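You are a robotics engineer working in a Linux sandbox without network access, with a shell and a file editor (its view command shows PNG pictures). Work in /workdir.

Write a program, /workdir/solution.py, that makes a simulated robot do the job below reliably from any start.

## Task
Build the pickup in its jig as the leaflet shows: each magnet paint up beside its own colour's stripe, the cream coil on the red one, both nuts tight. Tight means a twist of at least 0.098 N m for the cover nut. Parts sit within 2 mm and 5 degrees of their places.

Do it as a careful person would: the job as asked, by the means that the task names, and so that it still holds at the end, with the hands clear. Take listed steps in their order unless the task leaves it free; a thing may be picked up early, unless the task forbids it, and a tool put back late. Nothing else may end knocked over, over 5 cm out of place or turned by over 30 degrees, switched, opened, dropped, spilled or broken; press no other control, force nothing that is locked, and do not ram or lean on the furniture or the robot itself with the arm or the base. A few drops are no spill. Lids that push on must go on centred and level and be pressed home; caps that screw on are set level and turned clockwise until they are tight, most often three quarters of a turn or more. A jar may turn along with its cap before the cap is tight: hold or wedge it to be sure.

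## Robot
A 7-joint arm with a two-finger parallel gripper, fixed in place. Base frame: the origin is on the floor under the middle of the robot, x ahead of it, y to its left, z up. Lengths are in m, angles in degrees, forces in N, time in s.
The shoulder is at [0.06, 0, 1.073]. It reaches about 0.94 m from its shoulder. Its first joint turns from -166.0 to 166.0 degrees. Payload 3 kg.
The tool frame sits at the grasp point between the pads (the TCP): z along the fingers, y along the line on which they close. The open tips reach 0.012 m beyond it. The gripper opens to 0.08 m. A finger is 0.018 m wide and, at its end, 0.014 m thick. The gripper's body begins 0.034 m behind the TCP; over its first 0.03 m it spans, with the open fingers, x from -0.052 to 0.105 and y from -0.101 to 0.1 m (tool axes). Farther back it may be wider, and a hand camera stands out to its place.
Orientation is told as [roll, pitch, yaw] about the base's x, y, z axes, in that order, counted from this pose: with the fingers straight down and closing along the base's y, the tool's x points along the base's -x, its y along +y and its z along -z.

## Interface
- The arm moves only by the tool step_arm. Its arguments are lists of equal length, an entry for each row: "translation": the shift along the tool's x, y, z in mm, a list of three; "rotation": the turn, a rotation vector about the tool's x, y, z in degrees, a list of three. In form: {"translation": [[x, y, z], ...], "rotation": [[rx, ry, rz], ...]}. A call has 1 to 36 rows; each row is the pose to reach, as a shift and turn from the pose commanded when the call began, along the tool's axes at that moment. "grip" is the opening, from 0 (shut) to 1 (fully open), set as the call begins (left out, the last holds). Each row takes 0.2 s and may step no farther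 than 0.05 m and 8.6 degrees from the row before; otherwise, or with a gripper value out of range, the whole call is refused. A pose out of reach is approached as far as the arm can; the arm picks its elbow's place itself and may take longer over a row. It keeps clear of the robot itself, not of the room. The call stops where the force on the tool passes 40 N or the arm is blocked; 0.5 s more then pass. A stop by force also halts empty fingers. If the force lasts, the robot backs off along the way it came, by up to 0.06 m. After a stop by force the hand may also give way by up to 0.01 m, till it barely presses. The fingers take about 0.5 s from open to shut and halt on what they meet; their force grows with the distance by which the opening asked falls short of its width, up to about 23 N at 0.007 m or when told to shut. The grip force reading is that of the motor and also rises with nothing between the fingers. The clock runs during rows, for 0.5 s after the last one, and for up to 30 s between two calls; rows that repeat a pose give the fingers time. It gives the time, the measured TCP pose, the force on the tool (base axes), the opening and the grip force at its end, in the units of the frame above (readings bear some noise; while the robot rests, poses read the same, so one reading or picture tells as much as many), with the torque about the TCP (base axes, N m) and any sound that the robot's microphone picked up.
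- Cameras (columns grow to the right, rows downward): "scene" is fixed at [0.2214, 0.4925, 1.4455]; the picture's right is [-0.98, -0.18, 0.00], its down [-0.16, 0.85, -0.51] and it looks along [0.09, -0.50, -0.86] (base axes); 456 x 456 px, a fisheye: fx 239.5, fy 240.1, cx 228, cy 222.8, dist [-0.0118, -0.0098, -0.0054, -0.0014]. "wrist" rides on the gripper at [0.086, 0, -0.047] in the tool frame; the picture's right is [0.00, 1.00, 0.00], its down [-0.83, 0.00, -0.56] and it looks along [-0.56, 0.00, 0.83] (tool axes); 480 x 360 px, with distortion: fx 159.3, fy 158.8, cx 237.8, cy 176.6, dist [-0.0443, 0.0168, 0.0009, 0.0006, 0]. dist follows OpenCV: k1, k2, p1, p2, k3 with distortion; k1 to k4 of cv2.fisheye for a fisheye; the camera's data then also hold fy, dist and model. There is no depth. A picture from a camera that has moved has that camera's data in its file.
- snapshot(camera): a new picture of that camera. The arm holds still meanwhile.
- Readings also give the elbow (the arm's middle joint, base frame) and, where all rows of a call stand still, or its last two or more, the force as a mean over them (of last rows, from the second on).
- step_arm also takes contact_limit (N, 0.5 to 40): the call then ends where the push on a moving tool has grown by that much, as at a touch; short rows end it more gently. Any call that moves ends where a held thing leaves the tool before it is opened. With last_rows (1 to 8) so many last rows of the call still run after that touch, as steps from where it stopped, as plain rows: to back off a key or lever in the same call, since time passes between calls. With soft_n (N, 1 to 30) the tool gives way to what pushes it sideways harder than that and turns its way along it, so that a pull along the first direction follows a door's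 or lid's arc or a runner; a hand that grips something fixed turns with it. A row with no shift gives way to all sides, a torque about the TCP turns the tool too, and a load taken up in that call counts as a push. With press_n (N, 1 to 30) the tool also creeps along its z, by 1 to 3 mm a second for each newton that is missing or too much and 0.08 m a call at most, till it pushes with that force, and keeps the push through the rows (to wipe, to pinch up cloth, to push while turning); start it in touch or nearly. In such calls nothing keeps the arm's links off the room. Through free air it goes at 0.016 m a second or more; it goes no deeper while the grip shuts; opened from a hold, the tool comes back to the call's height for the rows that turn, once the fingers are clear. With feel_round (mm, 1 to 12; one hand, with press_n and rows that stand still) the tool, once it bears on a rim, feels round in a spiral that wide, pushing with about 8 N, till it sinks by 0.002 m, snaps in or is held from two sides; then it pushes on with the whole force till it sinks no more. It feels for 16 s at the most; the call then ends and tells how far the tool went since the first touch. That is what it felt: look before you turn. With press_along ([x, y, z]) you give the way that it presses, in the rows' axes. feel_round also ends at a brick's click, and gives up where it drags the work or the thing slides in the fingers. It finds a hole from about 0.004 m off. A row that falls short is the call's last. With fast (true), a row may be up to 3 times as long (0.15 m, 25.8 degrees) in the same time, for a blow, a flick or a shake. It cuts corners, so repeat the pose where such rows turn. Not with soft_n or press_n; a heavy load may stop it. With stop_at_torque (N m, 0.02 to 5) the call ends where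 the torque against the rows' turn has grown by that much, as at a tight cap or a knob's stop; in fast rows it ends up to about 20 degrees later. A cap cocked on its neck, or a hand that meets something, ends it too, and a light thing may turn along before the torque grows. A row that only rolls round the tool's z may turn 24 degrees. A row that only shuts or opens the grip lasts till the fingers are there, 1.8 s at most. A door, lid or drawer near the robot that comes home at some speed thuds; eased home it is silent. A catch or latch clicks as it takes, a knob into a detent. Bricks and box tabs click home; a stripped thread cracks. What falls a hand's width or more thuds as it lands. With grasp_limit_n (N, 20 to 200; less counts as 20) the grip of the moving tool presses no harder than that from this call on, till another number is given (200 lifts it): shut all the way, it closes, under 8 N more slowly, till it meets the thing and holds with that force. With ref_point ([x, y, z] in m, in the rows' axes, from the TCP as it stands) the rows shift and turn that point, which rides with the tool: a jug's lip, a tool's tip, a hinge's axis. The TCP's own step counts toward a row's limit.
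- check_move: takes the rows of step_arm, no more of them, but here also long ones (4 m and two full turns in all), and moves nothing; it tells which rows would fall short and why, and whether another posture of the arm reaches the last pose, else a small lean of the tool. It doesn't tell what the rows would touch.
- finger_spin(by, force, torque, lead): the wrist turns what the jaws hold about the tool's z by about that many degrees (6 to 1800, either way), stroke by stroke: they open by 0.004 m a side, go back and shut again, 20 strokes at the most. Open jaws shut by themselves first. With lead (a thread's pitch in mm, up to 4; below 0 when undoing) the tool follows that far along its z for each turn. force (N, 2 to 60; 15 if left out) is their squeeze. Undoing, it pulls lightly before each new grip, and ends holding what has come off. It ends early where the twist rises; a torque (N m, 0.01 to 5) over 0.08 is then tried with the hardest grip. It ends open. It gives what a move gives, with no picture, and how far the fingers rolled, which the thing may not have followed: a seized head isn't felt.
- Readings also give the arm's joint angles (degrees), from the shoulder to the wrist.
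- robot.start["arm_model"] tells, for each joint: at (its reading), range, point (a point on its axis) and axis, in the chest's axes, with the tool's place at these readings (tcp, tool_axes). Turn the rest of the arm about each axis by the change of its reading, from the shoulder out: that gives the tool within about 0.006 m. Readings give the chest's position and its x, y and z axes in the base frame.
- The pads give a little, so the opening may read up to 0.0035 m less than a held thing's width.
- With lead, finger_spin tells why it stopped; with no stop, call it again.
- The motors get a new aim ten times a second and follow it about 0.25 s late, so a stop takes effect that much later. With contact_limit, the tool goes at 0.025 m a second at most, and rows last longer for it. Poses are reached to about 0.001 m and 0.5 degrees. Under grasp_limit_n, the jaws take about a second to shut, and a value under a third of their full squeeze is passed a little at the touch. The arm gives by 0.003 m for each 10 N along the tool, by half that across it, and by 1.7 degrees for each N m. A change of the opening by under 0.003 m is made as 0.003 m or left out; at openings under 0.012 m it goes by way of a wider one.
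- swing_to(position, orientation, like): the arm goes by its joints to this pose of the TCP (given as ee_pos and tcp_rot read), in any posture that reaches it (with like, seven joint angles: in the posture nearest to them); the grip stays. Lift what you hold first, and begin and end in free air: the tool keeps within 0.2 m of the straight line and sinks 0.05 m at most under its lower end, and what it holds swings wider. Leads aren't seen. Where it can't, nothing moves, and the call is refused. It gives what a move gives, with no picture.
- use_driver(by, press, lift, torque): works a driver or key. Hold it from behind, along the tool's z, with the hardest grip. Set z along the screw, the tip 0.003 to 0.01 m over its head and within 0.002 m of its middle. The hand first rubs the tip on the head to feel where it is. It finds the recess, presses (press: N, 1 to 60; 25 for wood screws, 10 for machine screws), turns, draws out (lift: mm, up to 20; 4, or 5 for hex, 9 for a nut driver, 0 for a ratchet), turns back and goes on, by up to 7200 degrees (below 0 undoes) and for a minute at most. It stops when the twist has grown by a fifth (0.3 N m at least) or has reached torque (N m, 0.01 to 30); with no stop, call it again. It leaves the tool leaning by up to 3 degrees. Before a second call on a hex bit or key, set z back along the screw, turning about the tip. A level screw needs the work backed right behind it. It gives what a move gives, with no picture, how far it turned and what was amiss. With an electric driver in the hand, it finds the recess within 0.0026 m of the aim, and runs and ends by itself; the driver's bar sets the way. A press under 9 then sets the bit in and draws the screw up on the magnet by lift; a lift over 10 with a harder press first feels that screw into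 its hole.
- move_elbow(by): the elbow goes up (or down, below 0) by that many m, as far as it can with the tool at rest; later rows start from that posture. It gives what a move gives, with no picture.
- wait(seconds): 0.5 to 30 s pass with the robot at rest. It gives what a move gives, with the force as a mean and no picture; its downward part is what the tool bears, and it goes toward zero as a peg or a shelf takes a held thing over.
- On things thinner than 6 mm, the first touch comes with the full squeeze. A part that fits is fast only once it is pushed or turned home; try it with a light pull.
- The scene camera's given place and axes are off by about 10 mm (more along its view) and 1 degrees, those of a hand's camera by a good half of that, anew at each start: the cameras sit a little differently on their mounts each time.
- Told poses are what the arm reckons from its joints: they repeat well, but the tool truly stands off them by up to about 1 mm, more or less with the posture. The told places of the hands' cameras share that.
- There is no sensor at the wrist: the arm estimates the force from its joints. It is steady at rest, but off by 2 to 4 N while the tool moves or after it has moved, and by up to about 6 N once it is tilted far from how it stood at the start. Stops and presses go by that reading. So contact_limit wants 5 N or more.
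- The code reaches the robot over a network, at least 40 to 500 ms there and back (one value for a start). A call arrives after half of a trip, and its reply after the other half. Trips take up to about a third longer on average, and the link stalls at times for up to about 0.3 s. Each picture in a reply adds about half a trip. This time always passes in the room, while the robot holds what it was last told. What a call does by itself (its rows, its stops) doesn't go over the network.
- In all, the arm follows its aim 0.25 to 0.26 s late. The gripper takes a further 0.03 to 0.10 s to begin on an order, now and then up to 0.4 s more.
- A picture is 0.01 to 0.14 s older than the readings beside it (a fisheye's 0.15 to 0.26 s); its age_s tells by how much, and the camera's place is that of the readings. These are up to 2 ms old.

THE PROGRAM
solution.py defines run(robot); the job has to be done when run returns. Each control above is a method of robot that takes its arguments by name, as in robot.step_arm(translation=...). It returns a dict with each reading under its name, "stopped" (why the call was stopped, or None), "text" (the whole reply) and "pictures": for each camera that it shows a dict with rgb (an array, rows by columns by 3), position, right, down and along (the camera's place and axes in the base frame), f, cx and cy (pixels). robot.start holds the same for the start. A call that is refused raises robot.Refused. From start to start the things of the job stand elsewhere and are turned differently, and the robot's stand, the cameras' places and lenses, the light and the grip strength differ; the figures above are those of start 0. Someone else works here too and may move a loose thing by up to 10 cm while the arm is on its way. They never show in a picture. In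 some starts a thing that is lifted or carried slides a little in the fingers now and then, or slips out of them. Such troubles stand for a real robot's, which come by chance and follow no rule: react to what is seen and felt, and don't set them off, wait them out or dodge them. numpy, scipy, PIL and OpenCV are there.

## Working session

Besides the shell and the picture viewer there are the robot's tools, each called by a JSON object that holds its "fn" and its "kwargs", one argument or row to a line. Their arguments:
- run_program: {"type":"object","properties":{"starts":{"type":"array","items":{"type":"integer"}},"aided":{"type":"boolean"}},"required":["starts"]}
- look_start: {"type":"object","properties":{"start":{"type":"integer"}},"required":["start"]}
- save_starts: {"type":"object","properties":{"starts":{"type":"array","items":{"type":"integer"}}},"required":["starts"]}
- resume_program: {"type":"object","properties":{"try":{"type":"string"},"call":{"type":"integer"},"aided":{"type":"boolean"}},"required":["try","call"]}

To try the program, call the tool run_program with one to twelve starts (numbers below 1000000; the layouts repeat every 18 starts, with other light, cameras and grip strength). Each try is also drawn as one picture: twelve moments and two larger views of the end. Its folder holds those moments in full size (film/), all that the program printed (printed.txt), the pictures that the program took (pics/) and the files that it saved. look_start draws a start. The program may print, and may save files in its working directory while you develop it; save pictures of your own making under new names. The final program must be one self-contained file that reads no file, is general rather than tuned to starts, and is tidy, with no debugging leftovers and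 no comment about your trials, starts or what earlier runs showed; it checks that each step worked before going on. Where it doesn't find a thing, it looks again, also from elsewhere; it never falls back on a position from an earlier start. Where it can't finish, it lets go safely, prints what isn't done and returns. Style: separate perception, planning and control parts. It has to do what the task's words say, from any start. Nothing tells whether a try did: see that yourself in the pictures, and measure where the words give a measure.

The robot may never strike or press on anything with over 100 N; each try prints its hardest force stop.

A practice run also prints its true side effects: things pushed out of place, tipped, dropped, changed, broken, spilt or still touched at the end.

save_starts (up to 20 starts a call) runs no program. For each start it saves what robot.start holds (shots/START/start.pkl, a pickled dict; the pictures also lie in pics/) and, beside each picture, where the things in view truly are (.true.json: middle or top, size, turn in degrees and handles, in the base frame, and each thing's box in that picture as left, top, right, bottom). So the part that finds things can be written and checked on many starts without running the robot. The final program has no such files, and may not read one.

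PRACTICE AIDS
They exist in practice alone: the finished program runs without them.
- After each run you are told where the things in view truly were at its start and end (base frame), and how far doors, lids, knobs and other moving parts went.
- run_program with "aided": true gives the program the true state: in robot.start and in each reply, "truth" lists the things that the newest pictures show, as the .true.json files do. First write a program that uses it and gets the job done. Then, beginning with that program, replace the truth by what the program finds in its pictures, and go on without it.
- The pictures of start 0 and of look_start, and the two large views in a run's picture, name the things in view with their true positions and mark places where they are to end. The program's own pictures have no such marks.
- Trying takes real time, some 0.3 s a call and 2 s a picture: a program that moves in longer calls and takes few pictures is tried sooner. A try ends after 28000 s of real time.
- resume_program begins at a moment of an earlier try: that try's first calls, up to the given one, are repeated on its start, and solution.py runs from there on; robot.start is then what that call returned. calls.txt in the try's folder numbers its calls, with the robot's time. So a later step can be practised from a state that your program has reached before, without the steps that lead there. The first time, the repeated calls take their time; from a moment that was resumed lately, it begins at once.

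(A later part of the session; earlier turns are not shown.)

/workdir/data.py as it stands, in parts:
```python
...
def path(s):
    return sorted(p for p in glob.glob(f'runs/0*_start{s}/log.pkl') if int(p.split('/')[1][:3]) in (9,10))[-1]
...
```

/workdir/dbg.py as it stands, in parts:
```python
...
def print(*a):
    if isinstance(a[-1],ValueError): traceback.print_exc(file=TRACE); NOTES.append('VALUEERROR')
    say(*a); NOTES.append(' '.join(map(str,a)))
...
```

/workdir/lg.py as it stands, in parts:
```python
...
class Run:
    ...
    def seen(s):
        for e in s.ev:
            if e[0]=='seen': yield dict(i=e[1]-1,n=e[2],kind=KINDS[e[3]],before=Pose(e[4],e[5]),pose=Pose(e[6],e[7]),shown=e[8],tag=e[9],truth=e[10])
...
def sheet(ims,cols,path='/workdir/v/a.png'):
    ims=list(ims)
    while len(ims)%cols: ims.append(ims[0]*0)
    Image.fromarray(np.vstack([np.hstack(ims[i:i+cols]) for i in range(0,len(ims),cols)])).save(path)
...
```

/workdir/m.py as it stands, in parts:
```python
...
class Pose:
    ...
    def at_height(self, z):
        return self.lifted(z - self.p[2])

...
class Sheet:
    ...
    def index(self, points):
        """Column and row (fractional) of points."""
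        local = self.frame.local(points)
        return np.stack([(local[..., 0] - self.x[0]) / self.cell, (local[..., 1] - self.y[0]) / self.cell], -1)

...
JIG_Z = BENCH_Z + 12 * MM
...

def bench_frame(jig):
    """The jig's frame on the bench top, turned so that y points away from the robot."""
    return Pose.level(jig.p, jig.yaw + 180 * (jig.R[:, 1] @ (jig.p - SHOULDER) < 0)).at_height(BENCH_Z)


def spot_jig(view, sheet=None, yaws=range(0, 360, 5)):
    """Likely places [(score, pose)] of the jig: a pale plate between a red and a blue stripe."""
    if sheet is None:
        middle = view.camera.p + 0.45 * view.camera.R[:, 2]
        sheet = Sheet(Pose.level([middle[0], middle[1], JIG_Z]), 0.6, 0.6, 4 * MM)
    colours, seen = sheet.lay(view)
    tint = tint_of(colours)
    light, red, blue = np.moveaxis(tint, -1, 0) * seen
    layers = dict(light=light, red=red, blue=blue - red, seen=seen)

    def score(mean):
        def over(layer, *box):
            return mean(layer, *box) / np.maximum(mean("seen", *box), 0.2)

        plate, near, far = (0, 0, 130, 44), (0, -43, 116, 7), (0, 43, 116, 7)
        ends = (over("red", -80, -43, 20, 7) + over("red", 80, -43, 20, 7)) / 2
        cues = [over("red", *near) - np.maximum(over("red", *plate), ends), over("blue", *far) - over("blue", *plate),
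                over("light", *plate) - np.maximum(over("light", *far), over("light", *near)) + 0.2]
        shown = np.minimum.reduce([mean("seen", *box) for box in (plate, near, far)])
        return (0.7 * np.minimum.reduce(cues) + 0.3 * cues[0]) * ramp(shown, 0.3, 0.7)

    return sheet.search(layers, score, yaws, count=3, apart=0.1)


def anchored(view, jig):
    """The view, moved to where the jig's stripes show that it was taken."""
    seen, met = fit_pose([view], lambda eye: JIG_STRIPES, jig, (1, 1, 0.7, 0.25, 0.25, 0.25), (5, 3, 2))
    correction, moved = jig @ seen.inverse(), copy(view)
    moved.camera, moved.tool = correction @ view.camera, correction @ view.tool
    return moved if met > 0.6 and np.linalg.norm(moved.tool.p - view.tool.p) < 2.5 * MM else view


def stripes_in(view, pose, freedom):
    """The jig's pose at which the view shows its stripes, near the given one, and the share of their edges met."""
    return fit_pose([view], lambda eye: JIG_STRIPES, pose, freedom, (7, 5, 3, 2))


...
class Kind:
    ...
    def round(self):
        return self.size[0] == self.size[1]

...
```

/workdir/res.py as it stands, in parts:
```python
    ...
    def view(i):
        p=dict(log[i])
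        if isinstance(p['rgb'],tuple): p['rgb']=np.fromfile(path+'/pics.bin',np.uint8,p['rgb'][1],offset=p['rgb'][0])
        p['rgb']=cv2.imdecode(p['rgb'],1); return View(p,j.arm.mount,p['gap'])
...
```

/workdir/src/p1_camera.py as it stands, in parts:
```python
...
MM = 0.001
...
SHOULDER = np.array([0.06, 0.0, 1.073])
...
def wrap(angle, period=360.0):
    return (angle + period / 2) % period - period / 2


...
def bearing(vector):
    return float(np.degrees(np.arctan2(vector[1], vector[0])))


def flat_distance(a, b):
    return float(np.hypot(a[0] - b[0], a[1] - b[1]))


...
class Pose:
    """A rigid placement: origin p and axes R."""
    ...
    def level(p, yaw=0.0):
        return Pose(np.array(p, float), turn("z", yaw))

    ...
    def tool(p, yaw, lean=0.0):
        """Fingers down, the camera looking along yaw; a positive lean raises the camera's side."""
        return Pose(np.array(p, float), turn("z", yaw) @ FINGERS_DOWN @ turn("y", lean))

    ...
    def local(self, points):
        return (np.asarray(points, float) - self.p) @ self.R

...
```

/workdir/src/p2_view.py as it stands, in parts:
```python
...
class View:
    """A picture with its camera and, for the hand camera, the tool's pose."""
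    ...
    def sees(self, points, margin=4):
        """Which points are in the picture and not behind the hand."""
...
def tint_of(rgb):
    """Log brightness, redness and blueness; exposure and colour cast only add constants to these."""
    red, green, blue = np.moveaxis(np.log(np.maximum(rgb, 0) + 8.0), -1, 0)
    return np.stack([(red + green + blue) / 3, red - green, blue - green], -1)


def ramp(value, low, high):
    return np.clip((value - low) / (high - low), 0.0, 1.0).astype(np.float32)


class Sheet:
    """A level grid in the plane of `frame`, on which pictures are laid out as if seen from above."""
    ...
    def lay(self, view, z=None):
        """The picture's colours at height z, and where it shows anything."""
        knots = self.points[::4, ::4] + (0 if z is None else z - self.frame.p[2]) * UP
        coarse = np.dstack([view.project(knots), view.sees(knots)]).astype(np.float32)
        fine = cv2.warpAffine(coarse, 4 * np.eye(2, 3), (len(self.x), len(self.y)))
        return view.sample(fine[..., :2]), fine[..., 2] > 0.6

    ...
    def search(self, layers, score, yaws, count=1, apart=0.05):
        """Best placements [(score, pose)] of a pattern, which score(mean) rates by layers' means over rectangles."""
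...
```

View /workdir/v/a.png

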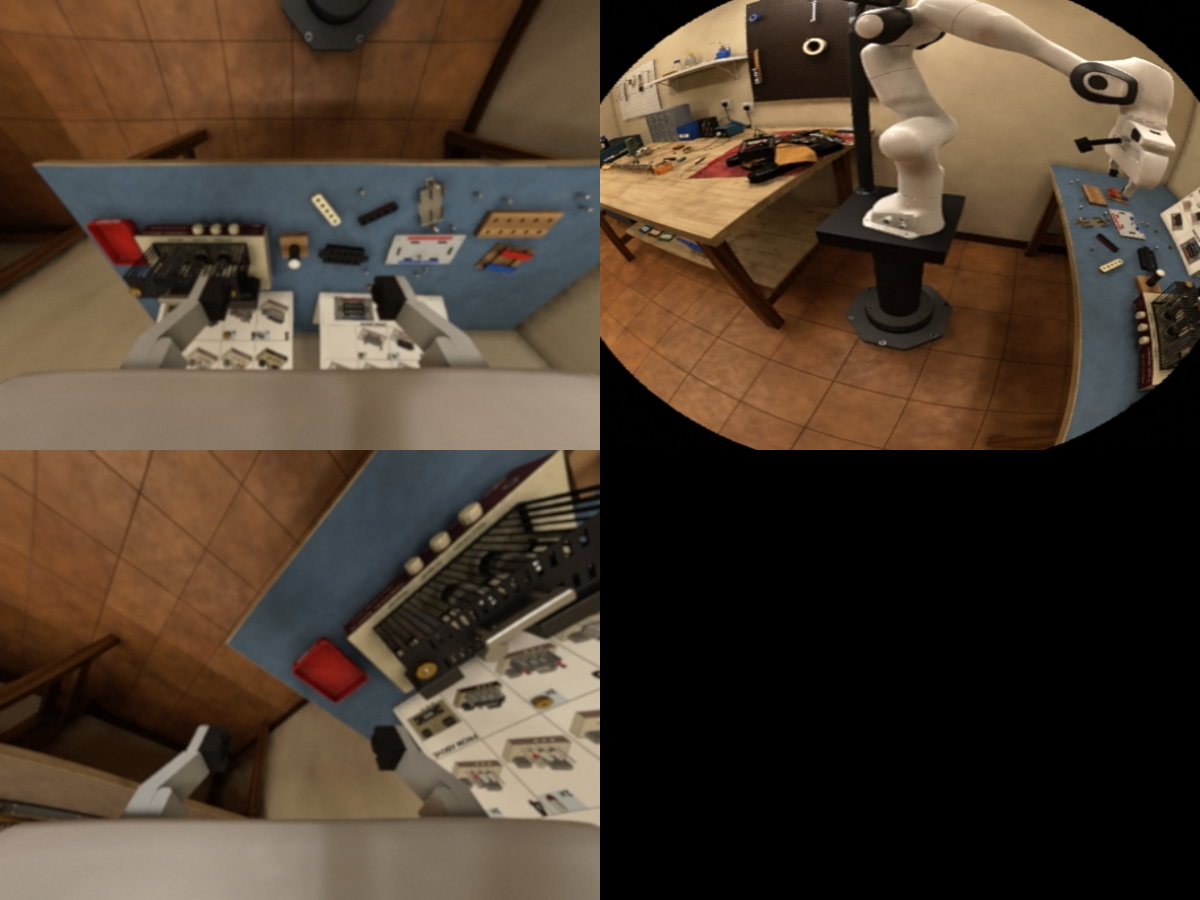

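```bash
cd /workdir; ls shots | wc -l; ls shots | tr '\n' ' '; ls shots/1101/pics; python - <<'E'
from lg import *
import os,collections
J=collections.defaultdict(list)
for d in sorted(glob.glob('runs/0[3-6]*')):
    if not os.path.exists(d+'/trace.txt'): continue
    s=int(d.split('start')[1])
    for l in open(d+'/trace.txt'):
        if ' jig [' in l:
            v=l.split('jig [')[1]; p=[float(x) for x in v.split(']')[0].split()]; yaw=float(v.split(']')[1].split()[0]); J[s%18].append((*p[:2],yaw)); break
for k in sorted(J):
    a=np.array(J[k]); print(k,len(a),np.median(a,0),np.ptp(a,axis=0), round(flat_distance(np.median(a,0),SHOULDER),2), round(bearing(np.median(a,0)-SHOULDER)))
pickle.dump({k:np.median(np.array(v),0) for k,v in J.items()},open('jigs.pkl','wb'))
print(len({int(d.split('start')[1]) for d in glob.glob('runs/0*')}))
E
```

```text
25
0 1 10 1024 1036 1052 1053 1057 1058 11 1101 12 13 14 15 16 17 2 3 4 5 6 7 8 9 000_scene.json
000_scene.png
000_scene.true.json
000_wrist.json
000_wrist.png
000_wrist.true.json
0 7 [  0.423   0.473 -44.976] [0.002 0.003 0.254] 0.6 52
1 3 [  0.353   0.471 -45.021] [0.001 0.003 0.082] 0.55 58
2 4 [  0.566   0.26  -45.017] [0.    0.002 0.126] 0.57 27
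3 3 [  0.733   0.186 -90.031] [0.001 0.001 0.056] 0.7 15
4 3 [  0.387   0.577 -45.001] [0.    0.003 0.049] 0.66 60
5 4 [  0.632   0.284 -90.073] [0.002 0.001 0.104] 0.64 26
6 2 [  0.492   0.402 -44.984] [0.    0.    0.001] 0.59 43
7 3 [  0.352   0.543 -45.082] [0.002 0.002 0.154] 0.62 62
8 2 [  0.565   0.33  -45.001] [0.    0.    0.042] 0.6 33
9 5 [  0.388   0.578 -44.9  ] [0.003 0.002 0.161] 0.66 60
10 4 [  0.582   0.285 -90.014] [0.001 0.002 0.101] 0.59 29
11 3 [  0.493   0.473 -44.992] [0.002 0.001 0.045] 0.64 48
12 4 [  0.316   0.578 -45.032] [0.001 0.002 0.162] 0.63 66
13 3 [  0.494   0.331 -45.06 ] [0.001 0.002 0.239] 0.55 37
14 4 [  0.684   0.285 -90.022] [0.003 0.002 0.101] 0.69 25
15 6 [  0.493   0.401 -45.068] [0.003 0.002 0.232] 0.59 43
16 4 [  0.388   0.578 -45.054] [0.002 0.001 0.088] 0.66 60
17 4 [  0.494   0.331 -45.003] [0.001 0.003 0.092] 0.55 37
101
```

{"fn": "save_starts", "kwargs": {
  "starts": [2001,2002,2003,2004,2005,2006,2007,2008,2009,2010,2011,2012,2013,2014,2015,2016,2017,2018,2019,2020]
}}

```text
shots/2001: start.pkl, pics/000_scene.true.json, pics/000_wrist.true.json
shots/2002: start.pkl, pics/000_scene.true.json, pics/000_wrist.true.json
shots/2003: start.pkl, pics/000_scene.true.json, pics/000_wrist.true.json
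shots/2004: start.pkl, pics/000_scene.true.json, pics/000_wrist.true.json
shots/2005: start.pkl, pics/000_scene.true.json, pics/000_wrist.true.json
shots/2006: start.pkl, pics/000_scene.true.json, pics/000_wrist.true.json
shots/2007: start.pkl, pics/000_scene.true.json, pics/000_wrist.true.json
shots/2008: start.pkl, pics/000_scene.true.json, pics/000_wrist.true.json
shots/2009: start.pkl, pics/000_scene.true.json, pics/000_wrist.true.json
shots/2010: start.pkl, pics/000_scene.true.json, pics/000_wrist.true.json
shots/2011: start.pkl, pics/000_scene.true.json, pics/000_wrist.true.json
shots/2012: start.pkl, pics/000_scene.true.json, pics/000_wrist.true.json
shots/2013: start.pkl, pics/000_scene.true.json, pics/000_wrist.true.json
shots/2014: start.pkl, pics/000_scene.true.json, pics/000_wrist.true.json
shots/2015: start.pkl, pics/000_scene.true.json, pics/000_wrist.true.json
shots/2016: start.pkl, pics/000_scene.true.json, pics/000_wrist.true.json
shots/2017: start.pkl, pics/000_scene.true.json, pics/000_wrist.true.json
shots/2018: start.pkl, pics/000_scene.true.json, pics/000_wrist.true.json
shots/2019: start.pkl, pics/000_scene.true.json, pics/000_wrist.true.json
shots/2020: start.pkl, pics/000_scene.true.json, pics/000_wrist.true.json
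```

```bash
cd /workdir; cat > jset.py <<'E'
from lg import *
import json,os
JIGS=pickle.load(open('/workdir/jigs.pkl','rb'))
def load(d,name):
    j=json.load(open(f'{d}/pics/{name}.json')); j['rgb']=np.array(Image.open(f'{d}/pics/{name}.png').convert('RGB')); return j
def starts():
    S={}
    for d in glob.glob('/workdir/runs/0*'):
        s=int(d.split('start')[1])
        if os.path.exists(d+'/pics/000_wrist.json') and os.path.exists(d+'/pics/000_scene.json') and int(os.path.basename(d)[:3]) not in (58,59,60): S.setdefault(s,d)
    for d in glob.glob('/workdir/shots/*'): S[int(os.path.basename(d))]=d
    return dict(sorted(S.items()))
def true_jig(s): j=JIGS[s%18]; return Pose.level([j[0],j[1],JIG_Z],j[2])
E
cat > t99.py <<'E'
from jset import *
from multiprocessing import Pool
cv2.setNumThreads(1)
def job(a):
    s,d=a; T=true_jig(s); out=[]
    for cam in ('wrist','scene'):
        v=View(load(d,'000_'+cam)); 
        middle = v.camera.p + 0.45 * v.camera.R[:, 2]
        g=spot_jig(v)
        out.append((bool(v.sees(T.p)),float(np.linalg.norm(v.camera.p-T.p)),[(a,p.p,flat_distance(p.p,T.p),stripes_in(v,p,(10,10,10,0,0,5))[1]) for a,p in g],flat_distance(middle,T.p)))
    return s,out
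S=starts(); print(len(S))
with Pool(2) as P: R=P.map(job,S.items(),1)
pickle.dump(R,open('j1.pkl','wb'))
bad=0
for s,out in R:
    g=[x for o in out for x in o[2] if 0.3<flat_distance(x[1],SHOULDER)<0.85]; g.sort(key=lambda x:-x[0])
    rank=next((k for k,x in enumerate(g) if x[2]<0.06),-1)
    margin=rank==0 and g[0][0]-max([x[0] for x in g if x[2]>0.15]+[0])
    if rank or margin<0.1: print(s,s%18,'rank',rank,[(o[0],round(o[1],2),[(round(x[0],2),round(x[3],2),int(x[2]*1000)) for x in o[2]]) for o in out]); bad+=rank!=0
print(bad,len(R))
E
time python t99.py
```

```text
121
135 9 rank 0 [(False, 0.6, [(0.6, 0.38, 794), (0.56, 0.33, 833), (0.41, 0.26, 897)]), (True, 0.71, [(0.67, 0.64, 9), (0.47, 0.41, 238), (0.27, 0.27, 137)])]
1048 4 rank -1 [(True, 0.54, [(0.34, 0.46, 291), (0.34, 0.3, 192), (0.3, 0.44, 318)]), (True, 1.4, [(0.52, 0.42, 785), (0.46, 0.46, 729), (0.31, 0.38, 847)])]
1049 5 rank 0 [(True, 0.42, [(0.59, 0.63, 3), (0.33, 0.36, 252), (0.29, 0.23, 283)]), (True, 1.23, [(0.5, 0.36, 802), (0.42, 0.38, 809), (0.36, 0.35, 843)])]
1069 7 rank 1 [(True, 0.6, [(0.31, 0.45, 13), (0.25, 0.36, 303), (0.24, 0.19, 289)]), (True, 1.17, [(0.51, 0.35, 816), (0.43, 0.35, 765), (0.3, 0.47, 411)])]
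1084 4 rank 0 [(True, 0.63, [(0.53, 0.59, 12), (0.37, 0.28, 263), (0.35, 0.3, 297)]), (True, 1.4, [(0.48, 0.33, 788), (0.44, 0.35, 755), (0.29, 0.3, 863)])]
1089 9 rank 0 [(False, 0.55, [(0.62, 0.39, 814), (0.53, 0.43, 910), (0.47, 0.27, 819)]), (True, 0.55, [(0.56, 0.85, 11), (0.43, 0.47, 178), (0.37, 0.34, 833)])]
1090 10 rank 0 [(True, 0.46, [(0.53, 0.7, 11), (0.38, 0.35, 187), (0.32, 0.33, 232)]), (True, 1.27, [(0.53, 0.51, 27), (0.52, 0.35, 819), (0.49, 0.59, 718)])]
1097 17 rank 0 [(True, 0.35, [(0.54, 0.64, 5), (0.44, 0.42, 191), (0.26, 0.43, 272)]), (True, 1.11, [(0.52, 0.36, 816), (0.48, 0.36, 762), (0.42, 0.46, 852)])]
1101 3 rank -1 [(True, 0.63, [(0.59, 0.27, 748), (0.52, 0.33, 820), (0.51, 0.39, 813)]), (True, 1.11, [(0.31, 0.32, 945), (0.25, 0.18, 981), (0.25, 0.32, 533)])]
2003 5 rank 0 [(True, 0.53, [(0.51, 0.68, 15), (0.36, 0.46, 225), (0.32, 0.61, 264)]), (True, 1.29, [(0.47, 0.45, 804), (0.42, 0.36, 799), (0.39, 0.28, 842)])]
3 121
real	2m52.063s
user	4m53.163s
sys	0m45.398s
```

```bash
cd /workdir; cat > t100.py <<'E'
from jset import *
R=dict(pickle.load(open('j1.pkl','rb'))); S=starts(); ims=[]
def tile(v,pose,label):
    sh=Sheet(pose,0.15,0.1,1.5*MM); c,seen=sh.lay(v); im=np.ascontiguousarray((np.clip(c,0,255)*(0.3+0.7*seen[...,None])).astype(np.uint8))
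    cv2.putText(im,label,(3,12),0,0.4,(255,255,0),1); return im
for s in (1101,1048,1069,1089,135,1090,1084,1049):
    T=true_jig(s)
    for cam in ('wrist','scene'):
        v=View(load(S[s],'000_'+cam)); ims.append(tile(v,T,f'{s} {cam} true'))
        g=[(a,p) for a,p in spot_jig(v) if flat_distance(p.p,T.p)>0.06][:2]
        ims+=[tile(v,p,'%.2f'%a) for a,p in g]
sheet(ims,6)
E
python t100.py
```

```text
(no output)
```

View /workdir/v/a.png

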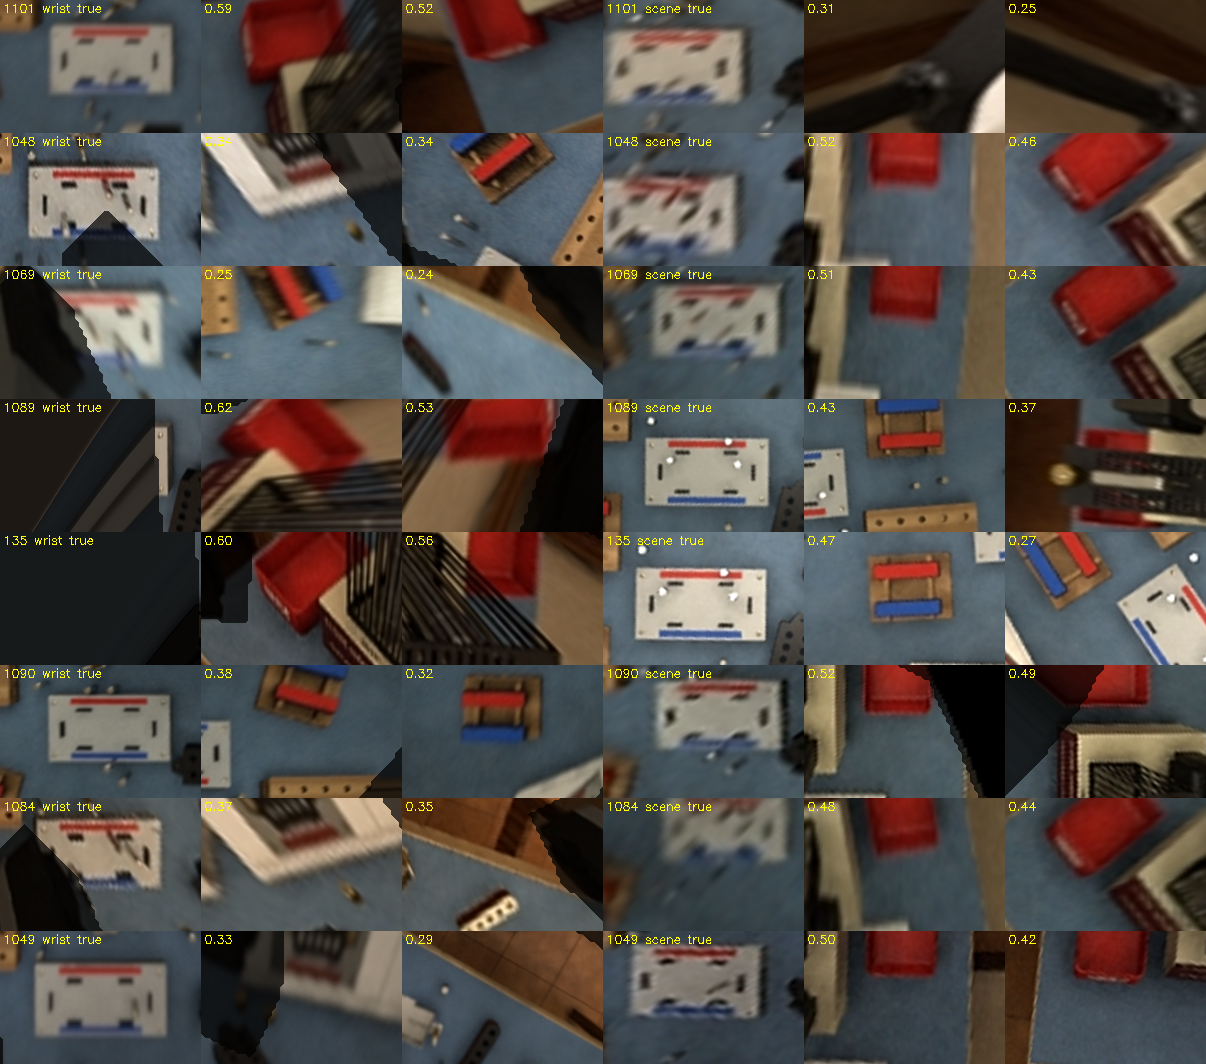

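```bash
cd /workdir; cat > t101.py <<'E'
from jset import *
from multiprocessing import Pool
cv2.setNumThreads(1)
def spot2(view, sheet=None, yaws=range(0, 360, 10)):
    if sheet is None:
        middle = view.camera.p + 0.45 * view.camera.R[:, 2]
        sheet = Sheet(Pose.level([middle[0], middle[1], JIG_Z]), RAD, RAD, 5 * MM)
    colours, seen = sheet.lay(view)
    light, red, blue = np.moveaxis(tint_of(colours), -1, 0) * seen
    layers = dict(light=light, red=red, blue=blue - red, seen=seen)
    plate, near, far = (0, 0, 130, 44), (0, -43, 116, 7), (0, 43, 116, 7)
    rims = [((0, 12 * way, 130, 22), (0, 62 * way, 170, 10)) for way in (-1, 1)] + [((82 * way, 0, 12, 88), (105 * way, 0, 10, 88)) for way in (-1, 1)]
    cues = [(2, "red", near, plate, 0.3), (2, "blue", far, plate, 0.3), (1, "light", plate, far, 0.2)] + [(1, "light", inner, outer, 0.45) for inner, outer in rims] + [(0.5, "blue", outer, inner, 0.3) for inner, outer in rims]
    def score(mean):
        mean=cache(mean)
        def over(layer, box):
            return mean(layer, *box) / np.maximum(mean("seen", *box), 0.2)
        return sum(weight * np.clip((over(layer, a) - over(layer, b)) / full, -1, 1) * ramp(np.minimum(mean("seen", *a), mean("seen", *b)), 0.2, 0.5) for weight, layer, a, b, full in cues) / sum(c[0] for c in cues)
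    return sheet.search(layers, score, yaws, count=3, apart=0.1)
RAD=0.75
def job(a):
    s,d=a; T=true_jig(s); out=[]
    for cam in ('wrist','scene'):
        v=View(load(d,'000_'+cam)); 
        g=spot2(v)
        out.append((bool(v.sees(T.p)),float(np.linalg.norm(v.camera.p-T.p)),[(a,p.p,flat_distance(p.p,T.p),wrap(p.yaw-T.yaw)) for a,p in g]))
    return s,out
if __name__=='__main__':
    S=starts()
    with Pool(2) as P: R=P.map(job,S.items(),1)
    pickle.dump(R,open('j2.pkl','wb'))
    bad=0; M=[]
    for s,out in R:
        g=[x for o in out for x in o[2] if 0.3<flat_distance(x[1],SHOULDER)<0.85]; g.sort(key=lambda x:-x[0])
        rank=next((k for k,x in enumerate(g) if x[2]<0.06),-1)
        false=max([x[0] for x in g if x[2]>0.1]+[0]); M.append((g[rank][0],false))
        if rank or g[0][0]-false<0.2: print(s,s%18,'rank',rank,[(o[0],round(o[1],2),[(round(x[0],2),round(x[3]),int(x[2]*1000)) for x in o[2]]) for o in out]); bad+=rank!=0
    print(bad,len(R)); print(np.quantile(M,[0,.05,.25,.5,.75,.95,1],axis=0).T)
E
time python t101.py
```

```text
1 1 rank 0 [(True, 0.36, [(0.98, -5, 7), (0.75, 155, 320), (0.7, 105, 421)]), (True, 1.24, [(0.79, -25, 455), (0.79, 15, 632), (0.68, 145, 748)])]
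2 2 rank 0 [(True, 0.38, [(0.96, -5, 16), (0.81, 155, 296), (0.67, 115, 396)]), (True, 1.1, [(0.91, -5, 39), (0.83, 105, 1415), (0.76, 115, 1465)])]
7 7 rank 0 [(True, 0.48, [(0.98, 5, 7), (0.81, 165, 287), (0.7, 105, 461)]), (True, 1.26, [(0.83, 25, 610), (0.74, -25, 430), (0.66, -155, 693)])]
17 17 rank 0 [(True, 0.51, [(0.84, -5, 5), (0.81, -165, 255), (0.72, 35, 814)]), (True, 0.81, [(0.95, -5, 23), (0.73, 85, 375), (0.66, -25, 511)])]
121 13 rank 0 [(True, 0.46, [(0.99, 5, 11), (0.8, 155, 165), (0.76, 15, 229)]), (True, 1.02, [(0.97, 5, 7), (0.74, 125, 1476), (0.69, 95, 1422)])]
126 0 rank 0 [(True, 0.46, [(0.99, 5, 4), (0.8, 155, 229), (0.68, 115, 330)]), (True, 1.31, [(0.73, 25, 638), (0.73, -25, 461), (0.66, 145, 751)])]
137 11 rank 0 [(True, 0.47, [(0.98, 5, 10), (0.79, 175, 204), (0.7, 105, 291)]), (True, 1.22, [(0.71, 25, 653), (0.69, 135, 755), (0.66, -25, 512)])]
1021 13 rank 0 [(True, 0.37, [(1.0, 5, 5), (0.83, 155, 175), (0.63, -155, 201)]), (True, 1.2, [(0.96, 5, 21), (0.78, -15, 488), (0.76, 25, 626)])]
1046 2 rank 0 [(True, 0.47, [(0.98, -5, 5), (0.8, 155, 279), (0.64, 95, 380)]), (True, 1.06, [(0.91, 5, 2), (0.76, 105, 778), (0.66, 15, 669)])]
1048 4 rank -1 [(True, 0.54, [(0.73, -165, 307), (0.67, 95, 334), (0.66, -15, 67)]), (True, 1.4, [(0.73, 25, 610), (0.67, -125, 717), (0.67, -115, 793)])]
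1057 13 rank 0 [(True, 0.33, [(0.98, -5, 2), (0.8, 155, 193), (0.7, -25, 240)]), (True, 0.68, [(0.98, 5, 32), (0.68, 105, 287), (0.64, 15, 244)])]
1069 7 rank 0 [(True, 0.6, [(0.81, 5, 6), (0.65, 105, 360), (0.64, 165, 464)]), (True, 1.17, [(0.75, -25, 457), (0.74, 15, 644), (0.67, -115, 725)])]
1082 2 rank 0 [(True, 0.48, [(0.97, -5, 4), (0.82, 155, 293), (0.68, 105, 394)]), (True, 1.1, [(0.93, 5, 32), (0.77, 105, 1414), (0.71, 35, 1363)])]
1084 4 rank 0 [(True, 0.63, [(0.88, 15, 15), (0.74, -165, 274), (0.65, -135, 439)]), (True, 1.4, [(0.8, -5, 62), (0.74, 25, 636), (0.73, -25, 464)])]
1088 8 rank 0 [(True, 0.58, [(0.96, 5, 19), (0.81, 155, 317), (0.65, -155, 248)]), (True, 1.04, [(0.85, 5, 16), (0.73, 15, 655), (0.7, -25, 504)])]
1097 17 rank 0 [(True, 0.35, [(0.99, -5, 2), (0.8, 145, 284), (0.64, 65, 441)]), (True, 1.11, [(0.97, 5, 28), (0.7, 15, 665), (0.7, -15, 530)])]
1098 0 rank 0 [(True, 0.47, [(0.99, 5, 9), (0.81, 155, 239), (0.67, 115, 339)]), (True, 0.7, [(1.0, 5, 16), (0.68, 95, 347), (0.59, -35, 403)])]
2006 8 rank 0 [(True, 0.42, [(0.99, -5, 7), (0.8, 155, 311), (0.7, 115, 411)]), (True, 0.74, [(0.86, 5, 9), (0.73, 45, 854), (0.65, -105, 314)])]
2016 0 rank 0 [(True, 0.45, [(1.0, -5, 7), (0.81, 155, 240), (0.7, 105, 450)]), (True, 0.56, [(1.0, -5, 11), (0.7, -105, 721), (0.68, -45, 319)])]
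2018 2 rank 0 [(True, 0.37, [(0.98, -5, 11), (0.81, 155, 284), (0.65, 115, 384)]), (True, 0.68, [(0.91, 5, 17), (0.71, -55, 446), (0.69, -155, 781)])]
1 121
[[0.656 0.957 0.984 0.991 0.996 1.    1.   ]
 [0.    0.    0.687 0.729 0.756 0.806 0.832]]
real	3m6.936s
user	4m26.123s
sys	1m40.649s
```

```bash
cd /workdir; cp m.py m_old.py; python - <<'E'
import re
p='src/p4_jig.py'; s=open(p).read()
a=s.index('def spot_jig'); b=s.index('def anchored')
s=s[:a]+'''def spot_jig(view, sheet=None, yaws=range(0, 360, 5)):
    """Likely places [(score, pose)] of the jig, on a sheet or else anywhere within reach."""
    sheet = sheet or Sheet(Pose(SHOULDER).at_height(JIG_Z), 0.9, 0.9, 4.5 * MM)
    colours, seen = sheet.lay(view)
    light, red, blue = np.moveaxis(tint_of(colours), -1, 0) * seen

    def score(mean):
        mean, doubts = cache(mean), []
        for layer, *boxes in JIG_CUES:
            shown = [mean("seen", *box) for box in boxes]
            more, less = (mean(layer, *box) / np.maximum(share, 0.2) for box, share in zip(boxes, shown))
            known = ramp(np.minimum(*shown), 0.2, 0.5)
            doubts.append(known * (1 - np.tanh((more - less) / 0.5)) ** 2 + 0.6 * (1 - known))
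        return 1 - np.sqrt(np.mean(doubts, 0))

    return sheet.search(dict(light=light, red=red, blue=blue - red, seen=seen), score, yaws, count=3, apart=0.1)


'''+s[b:]
s=s.replace('''BLUER)


def bench_frame''','''BLUER)
# A pale plate with a red and a blue stripe: what shows more in one box (x, y, length, width) than in another.
JIG_CUES = ([("red", (0, -43, 116, 7), box) for box in ((0, 0, 130, 44), (-80, -43, 20, 7), (80, -43, 20, 7))]
            + [("blue", (0, 43, 116, 7), (0, 0, 130, 44)), ("light", (0, 0, 130, 44), (0, 43, 116, 7))]
            + [("light", (0, 12 * side, 130, 22), (0, 62 * side, 170, 10)) for side in (-1, 1)]
            + [("light", (82 * side, 0, 12, 88), (105 * side, 0, 10, 88)) for side in (-1, 1)])


def bench_frame''')
open(p,'w').write(s)
E
sh mk.sh; sed -i 's/g=spot2(v)/g=spot_jig(v)/' t101.py; time python t101.py
```

```text
Still running in the background as job /tmp/bash_jobs.1000/97e240815ecb (pid 2395).
```

```bash
cd /workdir; grep -l "cover stops short" runs/*/printed.txt; for d in $(grep -l "cover stops short" runs/0[3-6]*/trace.txt); do echo $d; grep -B12 -A14 "cover stops short" $d | cut -c1-200 | head -40; done | head -120; top -bn1 | head -12
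```

```text
runs/049_start1088/printed.txt
runs/052_start130/printed.txt
runs/062_start1100/printed.txt
runs/062_start1103/printed.txt
runs/052_start130/trace.txt
[2596|1017]      seen cover 1 shown 0.48 moved [-0.7  1. ] 0.1 | true [-0.1  2.  -0.3] 0.4 tilt 180
[2598|1018]       seen cover 2 shown 0.46 moved [-0.1 -0. ] 0.0 | true [-0.1  2.1 -0.3] 0.4 tilt 180
[2601|1019]    lower off [0.04 0.6  0.03]
[2603|1020]     gap 57.2 N 28.8 grasp [ 0.   0.  19.3] tilt 0
[2604|1020] insert cover(0, 0, 8.5)
[2606|1021]    held cover [-1.1 -1.2  0.7] tilt 180 vs 0 yaw 0
[2607|1021]     ! step_arm stopped in row 6: the force on the tool changed by as much as was aske F [-0.3, -0.9, -0.3] gap 0.0572 []
[2608|1022]     held cover [-1.5 -0.8  0.6] tilt 180 vs 0 yaw -0
[2608|1022]  lower off [-0.03  0.62 15.78]
[2608|1022]  feel_in
[2609|1022]     ! step_arm stopped in row 3: it sank and bears again, or is held from two sides;  F [-0.2, 1.8, 0.1] gap 0.0572 ['the tool went since the first touch: [-0.0008, -0.0026, 0.0]']
[2610|1023]     held cover [-1.4 -1.5  0.4] tilt 179 vs 0 yaw 0
[2610|1023] Setback: the cover stops short of its seat
[2610|1023] recover
[2611|1023]  set_down
[2613|1024]     held cover [0.2 1.2 0.2] tilt 180 vs 0 yaw -0
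[2615|1025]      held cover [0.6 0.6 0.4] tilt 180 vs 0 yaw 0
[2615|1025]   lower off [ 0.61 -0.28  0.65]
[2618|1025]  look_over_bench
[2618|1025]   straighten_arm
[2665|1046]  [('cover', 16, -120, -12, 3.0), ('magne', -223, 117, -12, 1.76), ('nut', 356, 56, -12, 2.06), ('nut', 149, 143, -12, 2.05)]
[2665|1046] fetch cover(0, 0, 8.5)
[2665|1046]  visit cover[  16. -120.  -12.]b3.00
[2667|1047]      seen cover 1 shown 0.50 moved [ 0.2 -0.2] -0.2 | true [-0.3  1.5 -0.3] 0.2 tilt 180
[2669|1048]       seen cover 2 shown 0.49 moved [ 0.1 -0. ] 0.0 | true [-0.3  1.6 -0.3] 0.2 tilt 180
[2672|1049]    lower off [ 0.05 -0.06  0.09]
[2674|1050]     gap 57.2 N 28.7 grasp [ 0.   0.  19.3] tilt 0
[2675|1050] insert cover(0, 0, 8.5)
[2677|1051]    held cover [-1.5 -0.7  0.3] tilt 180 vs 0 yaw -0
[2678|1051]     ! step_arm stopped in row 6: the force on the tool changed by as much as was aske F [-1.0, 0.9, 0.2] gap 0.0572 []
[2679|1052]     held cover [-2.  -0.9  0.3] tilt 180 vs 0 yaw -0
[2679|1052]  lower off [ 0.32  0.21 15.52]
[2679|1052]  feel_in
[2680|1052]     ! step_arm stopped in row 3: it sank and bears again, or is held from two sides;  F [-1.2, 2.8, 0.0] gap 0.0572 ['the tool went since the first touch: [-0.0006, -0.0022, 0.0]']
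[2681|1053]     held cover [-1.7 -0.9  0.1] tilt 180 vs 0 yaw 0
[2681|1053] Setback: the cover stops short of its seat
[2681|1053] recover
[2682|1053]  set_down
[2684|1054]     held cover [-1.7 -0.3  0.3] tilt 180 vs 0 yaw 0
[2685|1054]      ! step_arm stopped in row 7: the force on the tool changed by as much as was aske F [-1.4, 2.4, 1.5] gap 0.0572 []
top - 11:35:50 up 19:17,  0 users,  load average: 2.08, 1.96, 1.43
Tasks: 85 total, 3 running, 82 sleep, 0 d-sleep, 0 stopped, 0 zombie
%Cpu(s): 76.2 us, 23.8 sy,  0.0 ni,  0.0 id,  0.0 wa,  0.0 hi,  0.0 si,  0.0 st 
MiB Mem :   3984.7 total,   3075.5 free,    600.4 used,    604.9 buff/cache     
MiB Swap:      0.0 total,      0.0 free,      0.0 used.   3384.3 avail Mem 

  PID USER      PR  NI    VIRT    RES    SHR S  %CPU  %MEM     TIME+ COMMAND
 2406 agent     20   0  514344 109096  20588 R  97.4   2.7   9:38.99 python3.13
 2405 agent     20   0  507512 102560  20588 R  92.5   2.5   9:40.40 python3.13
26158 root      20   0       0      0      0 I   4.9   0.0   3:20.92 kdamond.0
    1 root      10 -10   68936  15412   9988 S   0.0   0.4   6:50.53 process_a+
    2 root      20   0       0      0      0 S   0.0   0.0   0:00.02 kthreadd
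```

```bash
cd /workdir; python - <<'E'
from jset import *
for d in ('runs/062_start1100','runs/062_start1103','runs/049_start1088'):
    T=true_jig(int(d.split('start')[1])); print(d)
    names=sorted((os.path.basename(p)[:-5] for p in glob.glob(d+'/pics/*wrist.json')),key=lambda n:int(n.split('_')[0]))
    out=[]
    for n in names[-75:]:
        j=json.load(open(f'{d}/pics/{n}.json')); j['rgb']=np.zeros((2,2,3)); v=View(j); p=T.local(v.tool.p)*1000
        if np.hypot(*p[:2])<8 and v.tool.tilt<3: out.append((n[:-6],*p.round(1).tolist(),round(wrap(v.tool.yaw-T.yaw),1)))
    print(out)
E
```

```text
runs/062_start1100
[('690', 0.5, 0.4, 49.3, -179.9), ('692', 0.6, 0.0, 29.3, -179.9), ('694', 1.4, -1.5, 29.5, -179.9), ('763', -0.4, 0.3, 49.7, 179.9), ('765', 0.1, -0.0, 27.8, 180.0), ('770', 0.0, -0.3, 65.3, 179.9), ('773', -0.3, 0.5, 41.1, 180.0)]
runs/062_start1103
[('755', -0.5, -0.2, 49.2, -179.5), ('757', -1.3, 0.6, 29.4, -179.9), ('759', -0.2, -1.7, 29.5, 180.0), ('828', -0.7, 0.2, 50.0, -179.7), ('830', -0.7, 0.4, 39.8, -179.7), ('832', -2.2, 0.1, 28.6, -179.5), ('837', -0.8, -0.5, 65.5, -179.4), ('841', -0.9, 0.4, 41.2, -180.0)]
runs/049_start1088
[('732', -1.4, -1.9, 48.9, -179.9), ('734', -2.1, -1.6, 27.1, -179.8), ('739', -1.7, -1.5, 65.1, -179.8), ('742', -1.8, -1.5, 40.6, -179.8)]
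```

```bash
cd /workdir; python - <<'E'
from jset import *
ims=[]
for d,ns in (('runs/062_start1100',(690,692,694,765)),('runs/062_start1103',(755,757,759,832))):
    for n in ns:
        im=load(d,f'{n}_wrist')['rgb'][40:330,90:390]; im=np.ascontiguousarray(np.clip(im.astype(float)**0.7*5.5,0,255).astype(np.uint8)[::-1,::-1]); cv2.putText(im,str(n),(3,14),0,0.5,(255,255,0),1); ims.append(im)
sheet(ims,4)
for d,rng in (('runs/062_start1100',range(676,700)),('runs/062_start1100',range(752,766)),('runs/062_start1103',range(740,760)),('runs/062_start1103',range(815,834))):
    T=true_jig(int(d.split('start')[1]))
    for n in rng:
        if os.path.exists(f'{d}/pics/{n}_wrist.json'):
            v=View(load(d,f'{n}_wrist')); print(n,(T.local(v.tool.p)*1000).round(1).tolist(),round(v.tool.tilt,1),end='; ')
    print()
E
cat /tmp/bash_jobs.1000/97e240815ecb/stdout
```

```text
676 [-88.2, 49.7, 83.8] 25.0; 678 [31.6, 49.9, 83.5] 25.0; 680 [138.9, 47.0, 49.8] 0.4; 682 [188.3, 53.9, 30.1] 0.2; 685 [188.5, 54.9, 6.6] 0.2; 687 [188.5, 54.9, 6.6] 0.2; 690 [0.5, 0.4, 49.3] 0.0; 692 [0.6, 0.0, 29.3] 0.0; 694 [1.4, -1.5, 29.5] 0.5; 697 [-0.3, -120.6, 18.7] 0.3; 699 [-0.5, -119.9, 8.5] 0.2; 
753 [-50.7, -125.1, 50.0] 0.1; 755 [-0.9, -124.6, 30.7] 0.2; 758 [-1.6, -124.5, 6.8] 0.2; 760 [-1.5, -124.6, 6.9] 0.2; 763 [-0.4, 0.3, 49.7] 0.2; 765 [0.1, -0.0, 27.8] 0.2; 
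741 [-88.9, 49.4, 82.8] 25.3; 743 [30.5, 49.6, 83.6] 25.2; 745 [162.0, 6.8, 49.5] 0.2; 747 [204.1, 34.1, 30.7] 0.1; 750 [203.8, 35.3, 6.7] 0.1; 752 [203.8, 34.9, 6.6] 0.3; 755 [-0.5, -0.2, 49.2] 0.1; 757 [-1.3, 0.6, 29.4] 0.2; 759 [-0.2, -1.7, 29.5] 0.7; 
816 [31.0, 49.9, 83.7] 24.8; 818 [-51.9, -120.4, 49.2] 0.2; 820 [-2.0, -120.8, 30.6] 0.2; 823 [-1.5, -120.1, 7.3] 0.2; 825 [-1.4, -120.2, 7.3] 0.3; 828 [-0.7, 0.2, 50.0] 0.3; 830 [-0.7, 0.4, 39.8] 0.3; 832 [-2.2, 0.1, 28.6] 0.3; 
```

View /workdir/v/a.png

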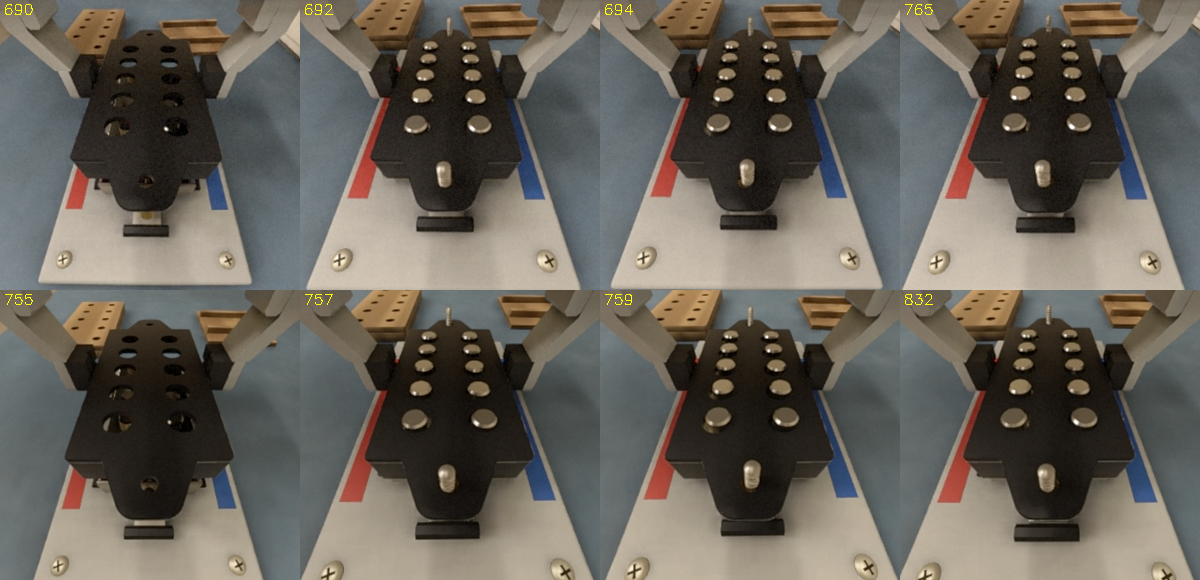

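```bash
cd /workdir; cat /tmp/bash_jobs.1000/97e240815ecb/stdout /tmp/bash_jobs.1000/97e240815ecb/stderr; python - <<'E'
from jset import *
d='runs/062_start1102'; T=true_jig(1102)
print([(T.local(p)*1000).round() for p in ([0.595,0.574,0.745],[0.679,0.366,0.745],[0.622,0.315,0.75])])
names=sorted((os.path.basename(p)[:-5] for p in glob.glob(d+'/pics/*wrist.json')),key=lambda n:int(n.split('_')[0]))
for n in names[-175:]:
    j=json.load(open(f'{d}/pics/{n}.json')); j['rgb']=np.zeros((2,2,3)); v=View(j); p=T.local(v.tool.p)*1000
    if p[2]<75 and p[0]>100: print(n[:-6],p.round().astype(int).tolist(),round(wrap(v.tool.yaw-T.yaw)),round(v.tool.tilt),end='; ')
E
grep -l "can't get at the nut" runs/*/printed.txt; grep -h "nut'" runs/0[3-6]*/trace.txt | head -0; for d in runs/0[3-6]*; do s=${d##*start}; [ $((s%18)) = 4 ] && [ -f $d/trace.txt ] && echo $d; done
```

```text
1 1 rank 0 [(True, 0.36, [(0.86, 0, 7), (0.59, 145, 329), (0.52, 140, 204)]), (True, 1.24, [(0.74, 5, 44), (0.66, 20, 633), (0.61, -10, 445)])]
6 6 rank 0 [(True, 0.56, [(0.82, 0, 14), (0.46, 135, 278), (0.42, -125, 368)]), (True, 1.14, [(0.76, 0, 8), (0.62, -20, 507), (0.53, -20, 612)])]
7 7 rank 0 [(True, 0.48, [(0.84, 0, 5), (0.54, 165, 267), (0.44, 60, 228)]), (True, 1.26, [(0.69, 0, 45), (0.68, 20, 614), (0.62, -25, 429)])]
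9 9 rank 0 [(True, 0.44, [(0.79, -5, 11), (0.57, 35, 237), (0.47, 155, 195)]), (True, 1.33, [(0.66, 20, 625), (0.63, 0, 49), (0.57, -10, 439)])]
16 16 rank 0 [(True, 0.53, [(0.83, 0, 5), (0.5, 20, 250), (0.45, -20, 216)]), (True, 1.28, [(0.78, 0, 25), (0.66, 25, 628), (0.62, -25, 440)])]
121 13 rank 0 [(True, 0.46, [(0.84, -5, 9), (0.54, 140, 185), (0.53, 25, 227)]), (True, 1.02, [(0.81, 0, 11), (0.66, 110, 1443), (0.66, 105, 1347)])]
132 6 rank 0 [(True, 0.37, [(0.81, -5, 7), (0.58, 150, 248), (0.48, 30, 206)]), (True, 1.08, [(0.73, 0, 49), (0.7, 110, 1449), (0.66, -30, 481)])]
137 11 rank 0 [(True, 0.47, [(0.83, 0, 10), (0.62, 165, 208), (0.46, 160, 235)]), (True, 1.22, [(0.77, 0, 12), (0.64, -15, 515), (0.57, 115, 279)])]
1048 4 rank 0 [(True, 0.54, [(0.71, 0, 8), (0.55, 55, 316), (0.49, -150, 325)]), (True, 1.4, [(0.63, 20, 602), (0.63, 0, 61), (0.62, -10, 415)])]
1069 7 rank 0 [(True, 0.6, [(0.54, 10, 7), (0.41, 15, 517), (0.41, -20, 240)]), (True, 1.17, [(0.73, 0, 21), (0.64, 20, 642), (0.6, -25, 458)])]
1084 4 rank 0 [(True, 0.63, [(0.66, 5, 12), (0.55, -160, 277), (0.54, 20, 482)]), (True, 1.4, [(0.67, 0, 57), (0.66, 25, 641), (0.56, -20, 495)])]
1085 5 rank 0 [(True, 0.57, [(0.81, 0, 14), (0.62, 145, 803), (0.58, -15, 523)]), (True, 0.82, [(0.87, 0, 7), (0.68, 165, 859), (0.52, 165, 923)])]
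1086 6 rank 0 [(True, 0.42, [(0.8, 5, 14), (0.46, -170, 202), (0.43, 20, 224)]), (True, 1.17, [(0.75, 0, 36), (0.62, 105, 1334), (0.6, 110, 1400)])]
1088 8 rank 0 [(True, 0.58, [(0.66, 10, 20), (0.55, 160, 315), (0.45, 70, 383)]), (True, 1.04, [(0.71, -5, 14), (0.56, -30, 504), (0.44, -90, 262)])]
1101 3 rank 0 [(True, 0.63, [(0.78, 0, 16), (0.59, 140, 787), (0.57, 60, 725)]), (True, 1.11, [(0.72, 0, 43), (0.62, -100, 1433), (0.56, -20, 415)])]
2003 5 rank 0 [(True, 0.53, [(0.78, 0, 13), (0.63, 150, 221), (0.5, 100, 319)]), (True, 1.29, [(0.73, 0, 27), (0.59, 15, 613), (0.49, -20, 428)])]
0 121
[[0.667 0.783 0.819 0.839 0.859 0.891 0.927]
 [0.    0.45  0.501 0.541 0.59  0.66  0.684]]

real	10m28.289s
user	15m16.442s
sys	5m12.357s
[array([149., 145.,  -7.]), array([355.,  57.,  -7.]), array([351., -19.,  -2.])]
755 [171, 60, 49] 161 0; 757 [218, 43, 31] 161 0; 760 [219, 43, 8] 161 0; 762 [219, 43, 8] 161 0; 795 [148, 147, 26] 105 0; 798 [148, 146, 4] 105 0; 800 [148, 146, 4] 105 0; 852 [315, 128, 44] 120 0; 905 [315, 128, 44] 120 0; 958 [314, 127, 45] 120 0; 1011 [315, 127, 43] 120 0; 1064 [314, 128, 44] 120 0; 1066 [344, 66, 53] 150 42; 1070 [343, 65, 4] 150 42; 1072 [343, 65, 4] 150 42; 1075 [271, 68, 16] 150 42; 1077 [272, 69, 4] 150 42; 1082 [233, 63, 44] 180 0; 1084 [283, 61, 25] -90 0; 1087 [283, 62, 4] -90 0; 1089 [283, 62, 4] -90 0; runs/020_start0/printed.txt
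runs/047_start1084/printed.txt
runs/062_start1102/printed.txt
runs/038_start1048
runs/047_start1084
runs/052_start130
```

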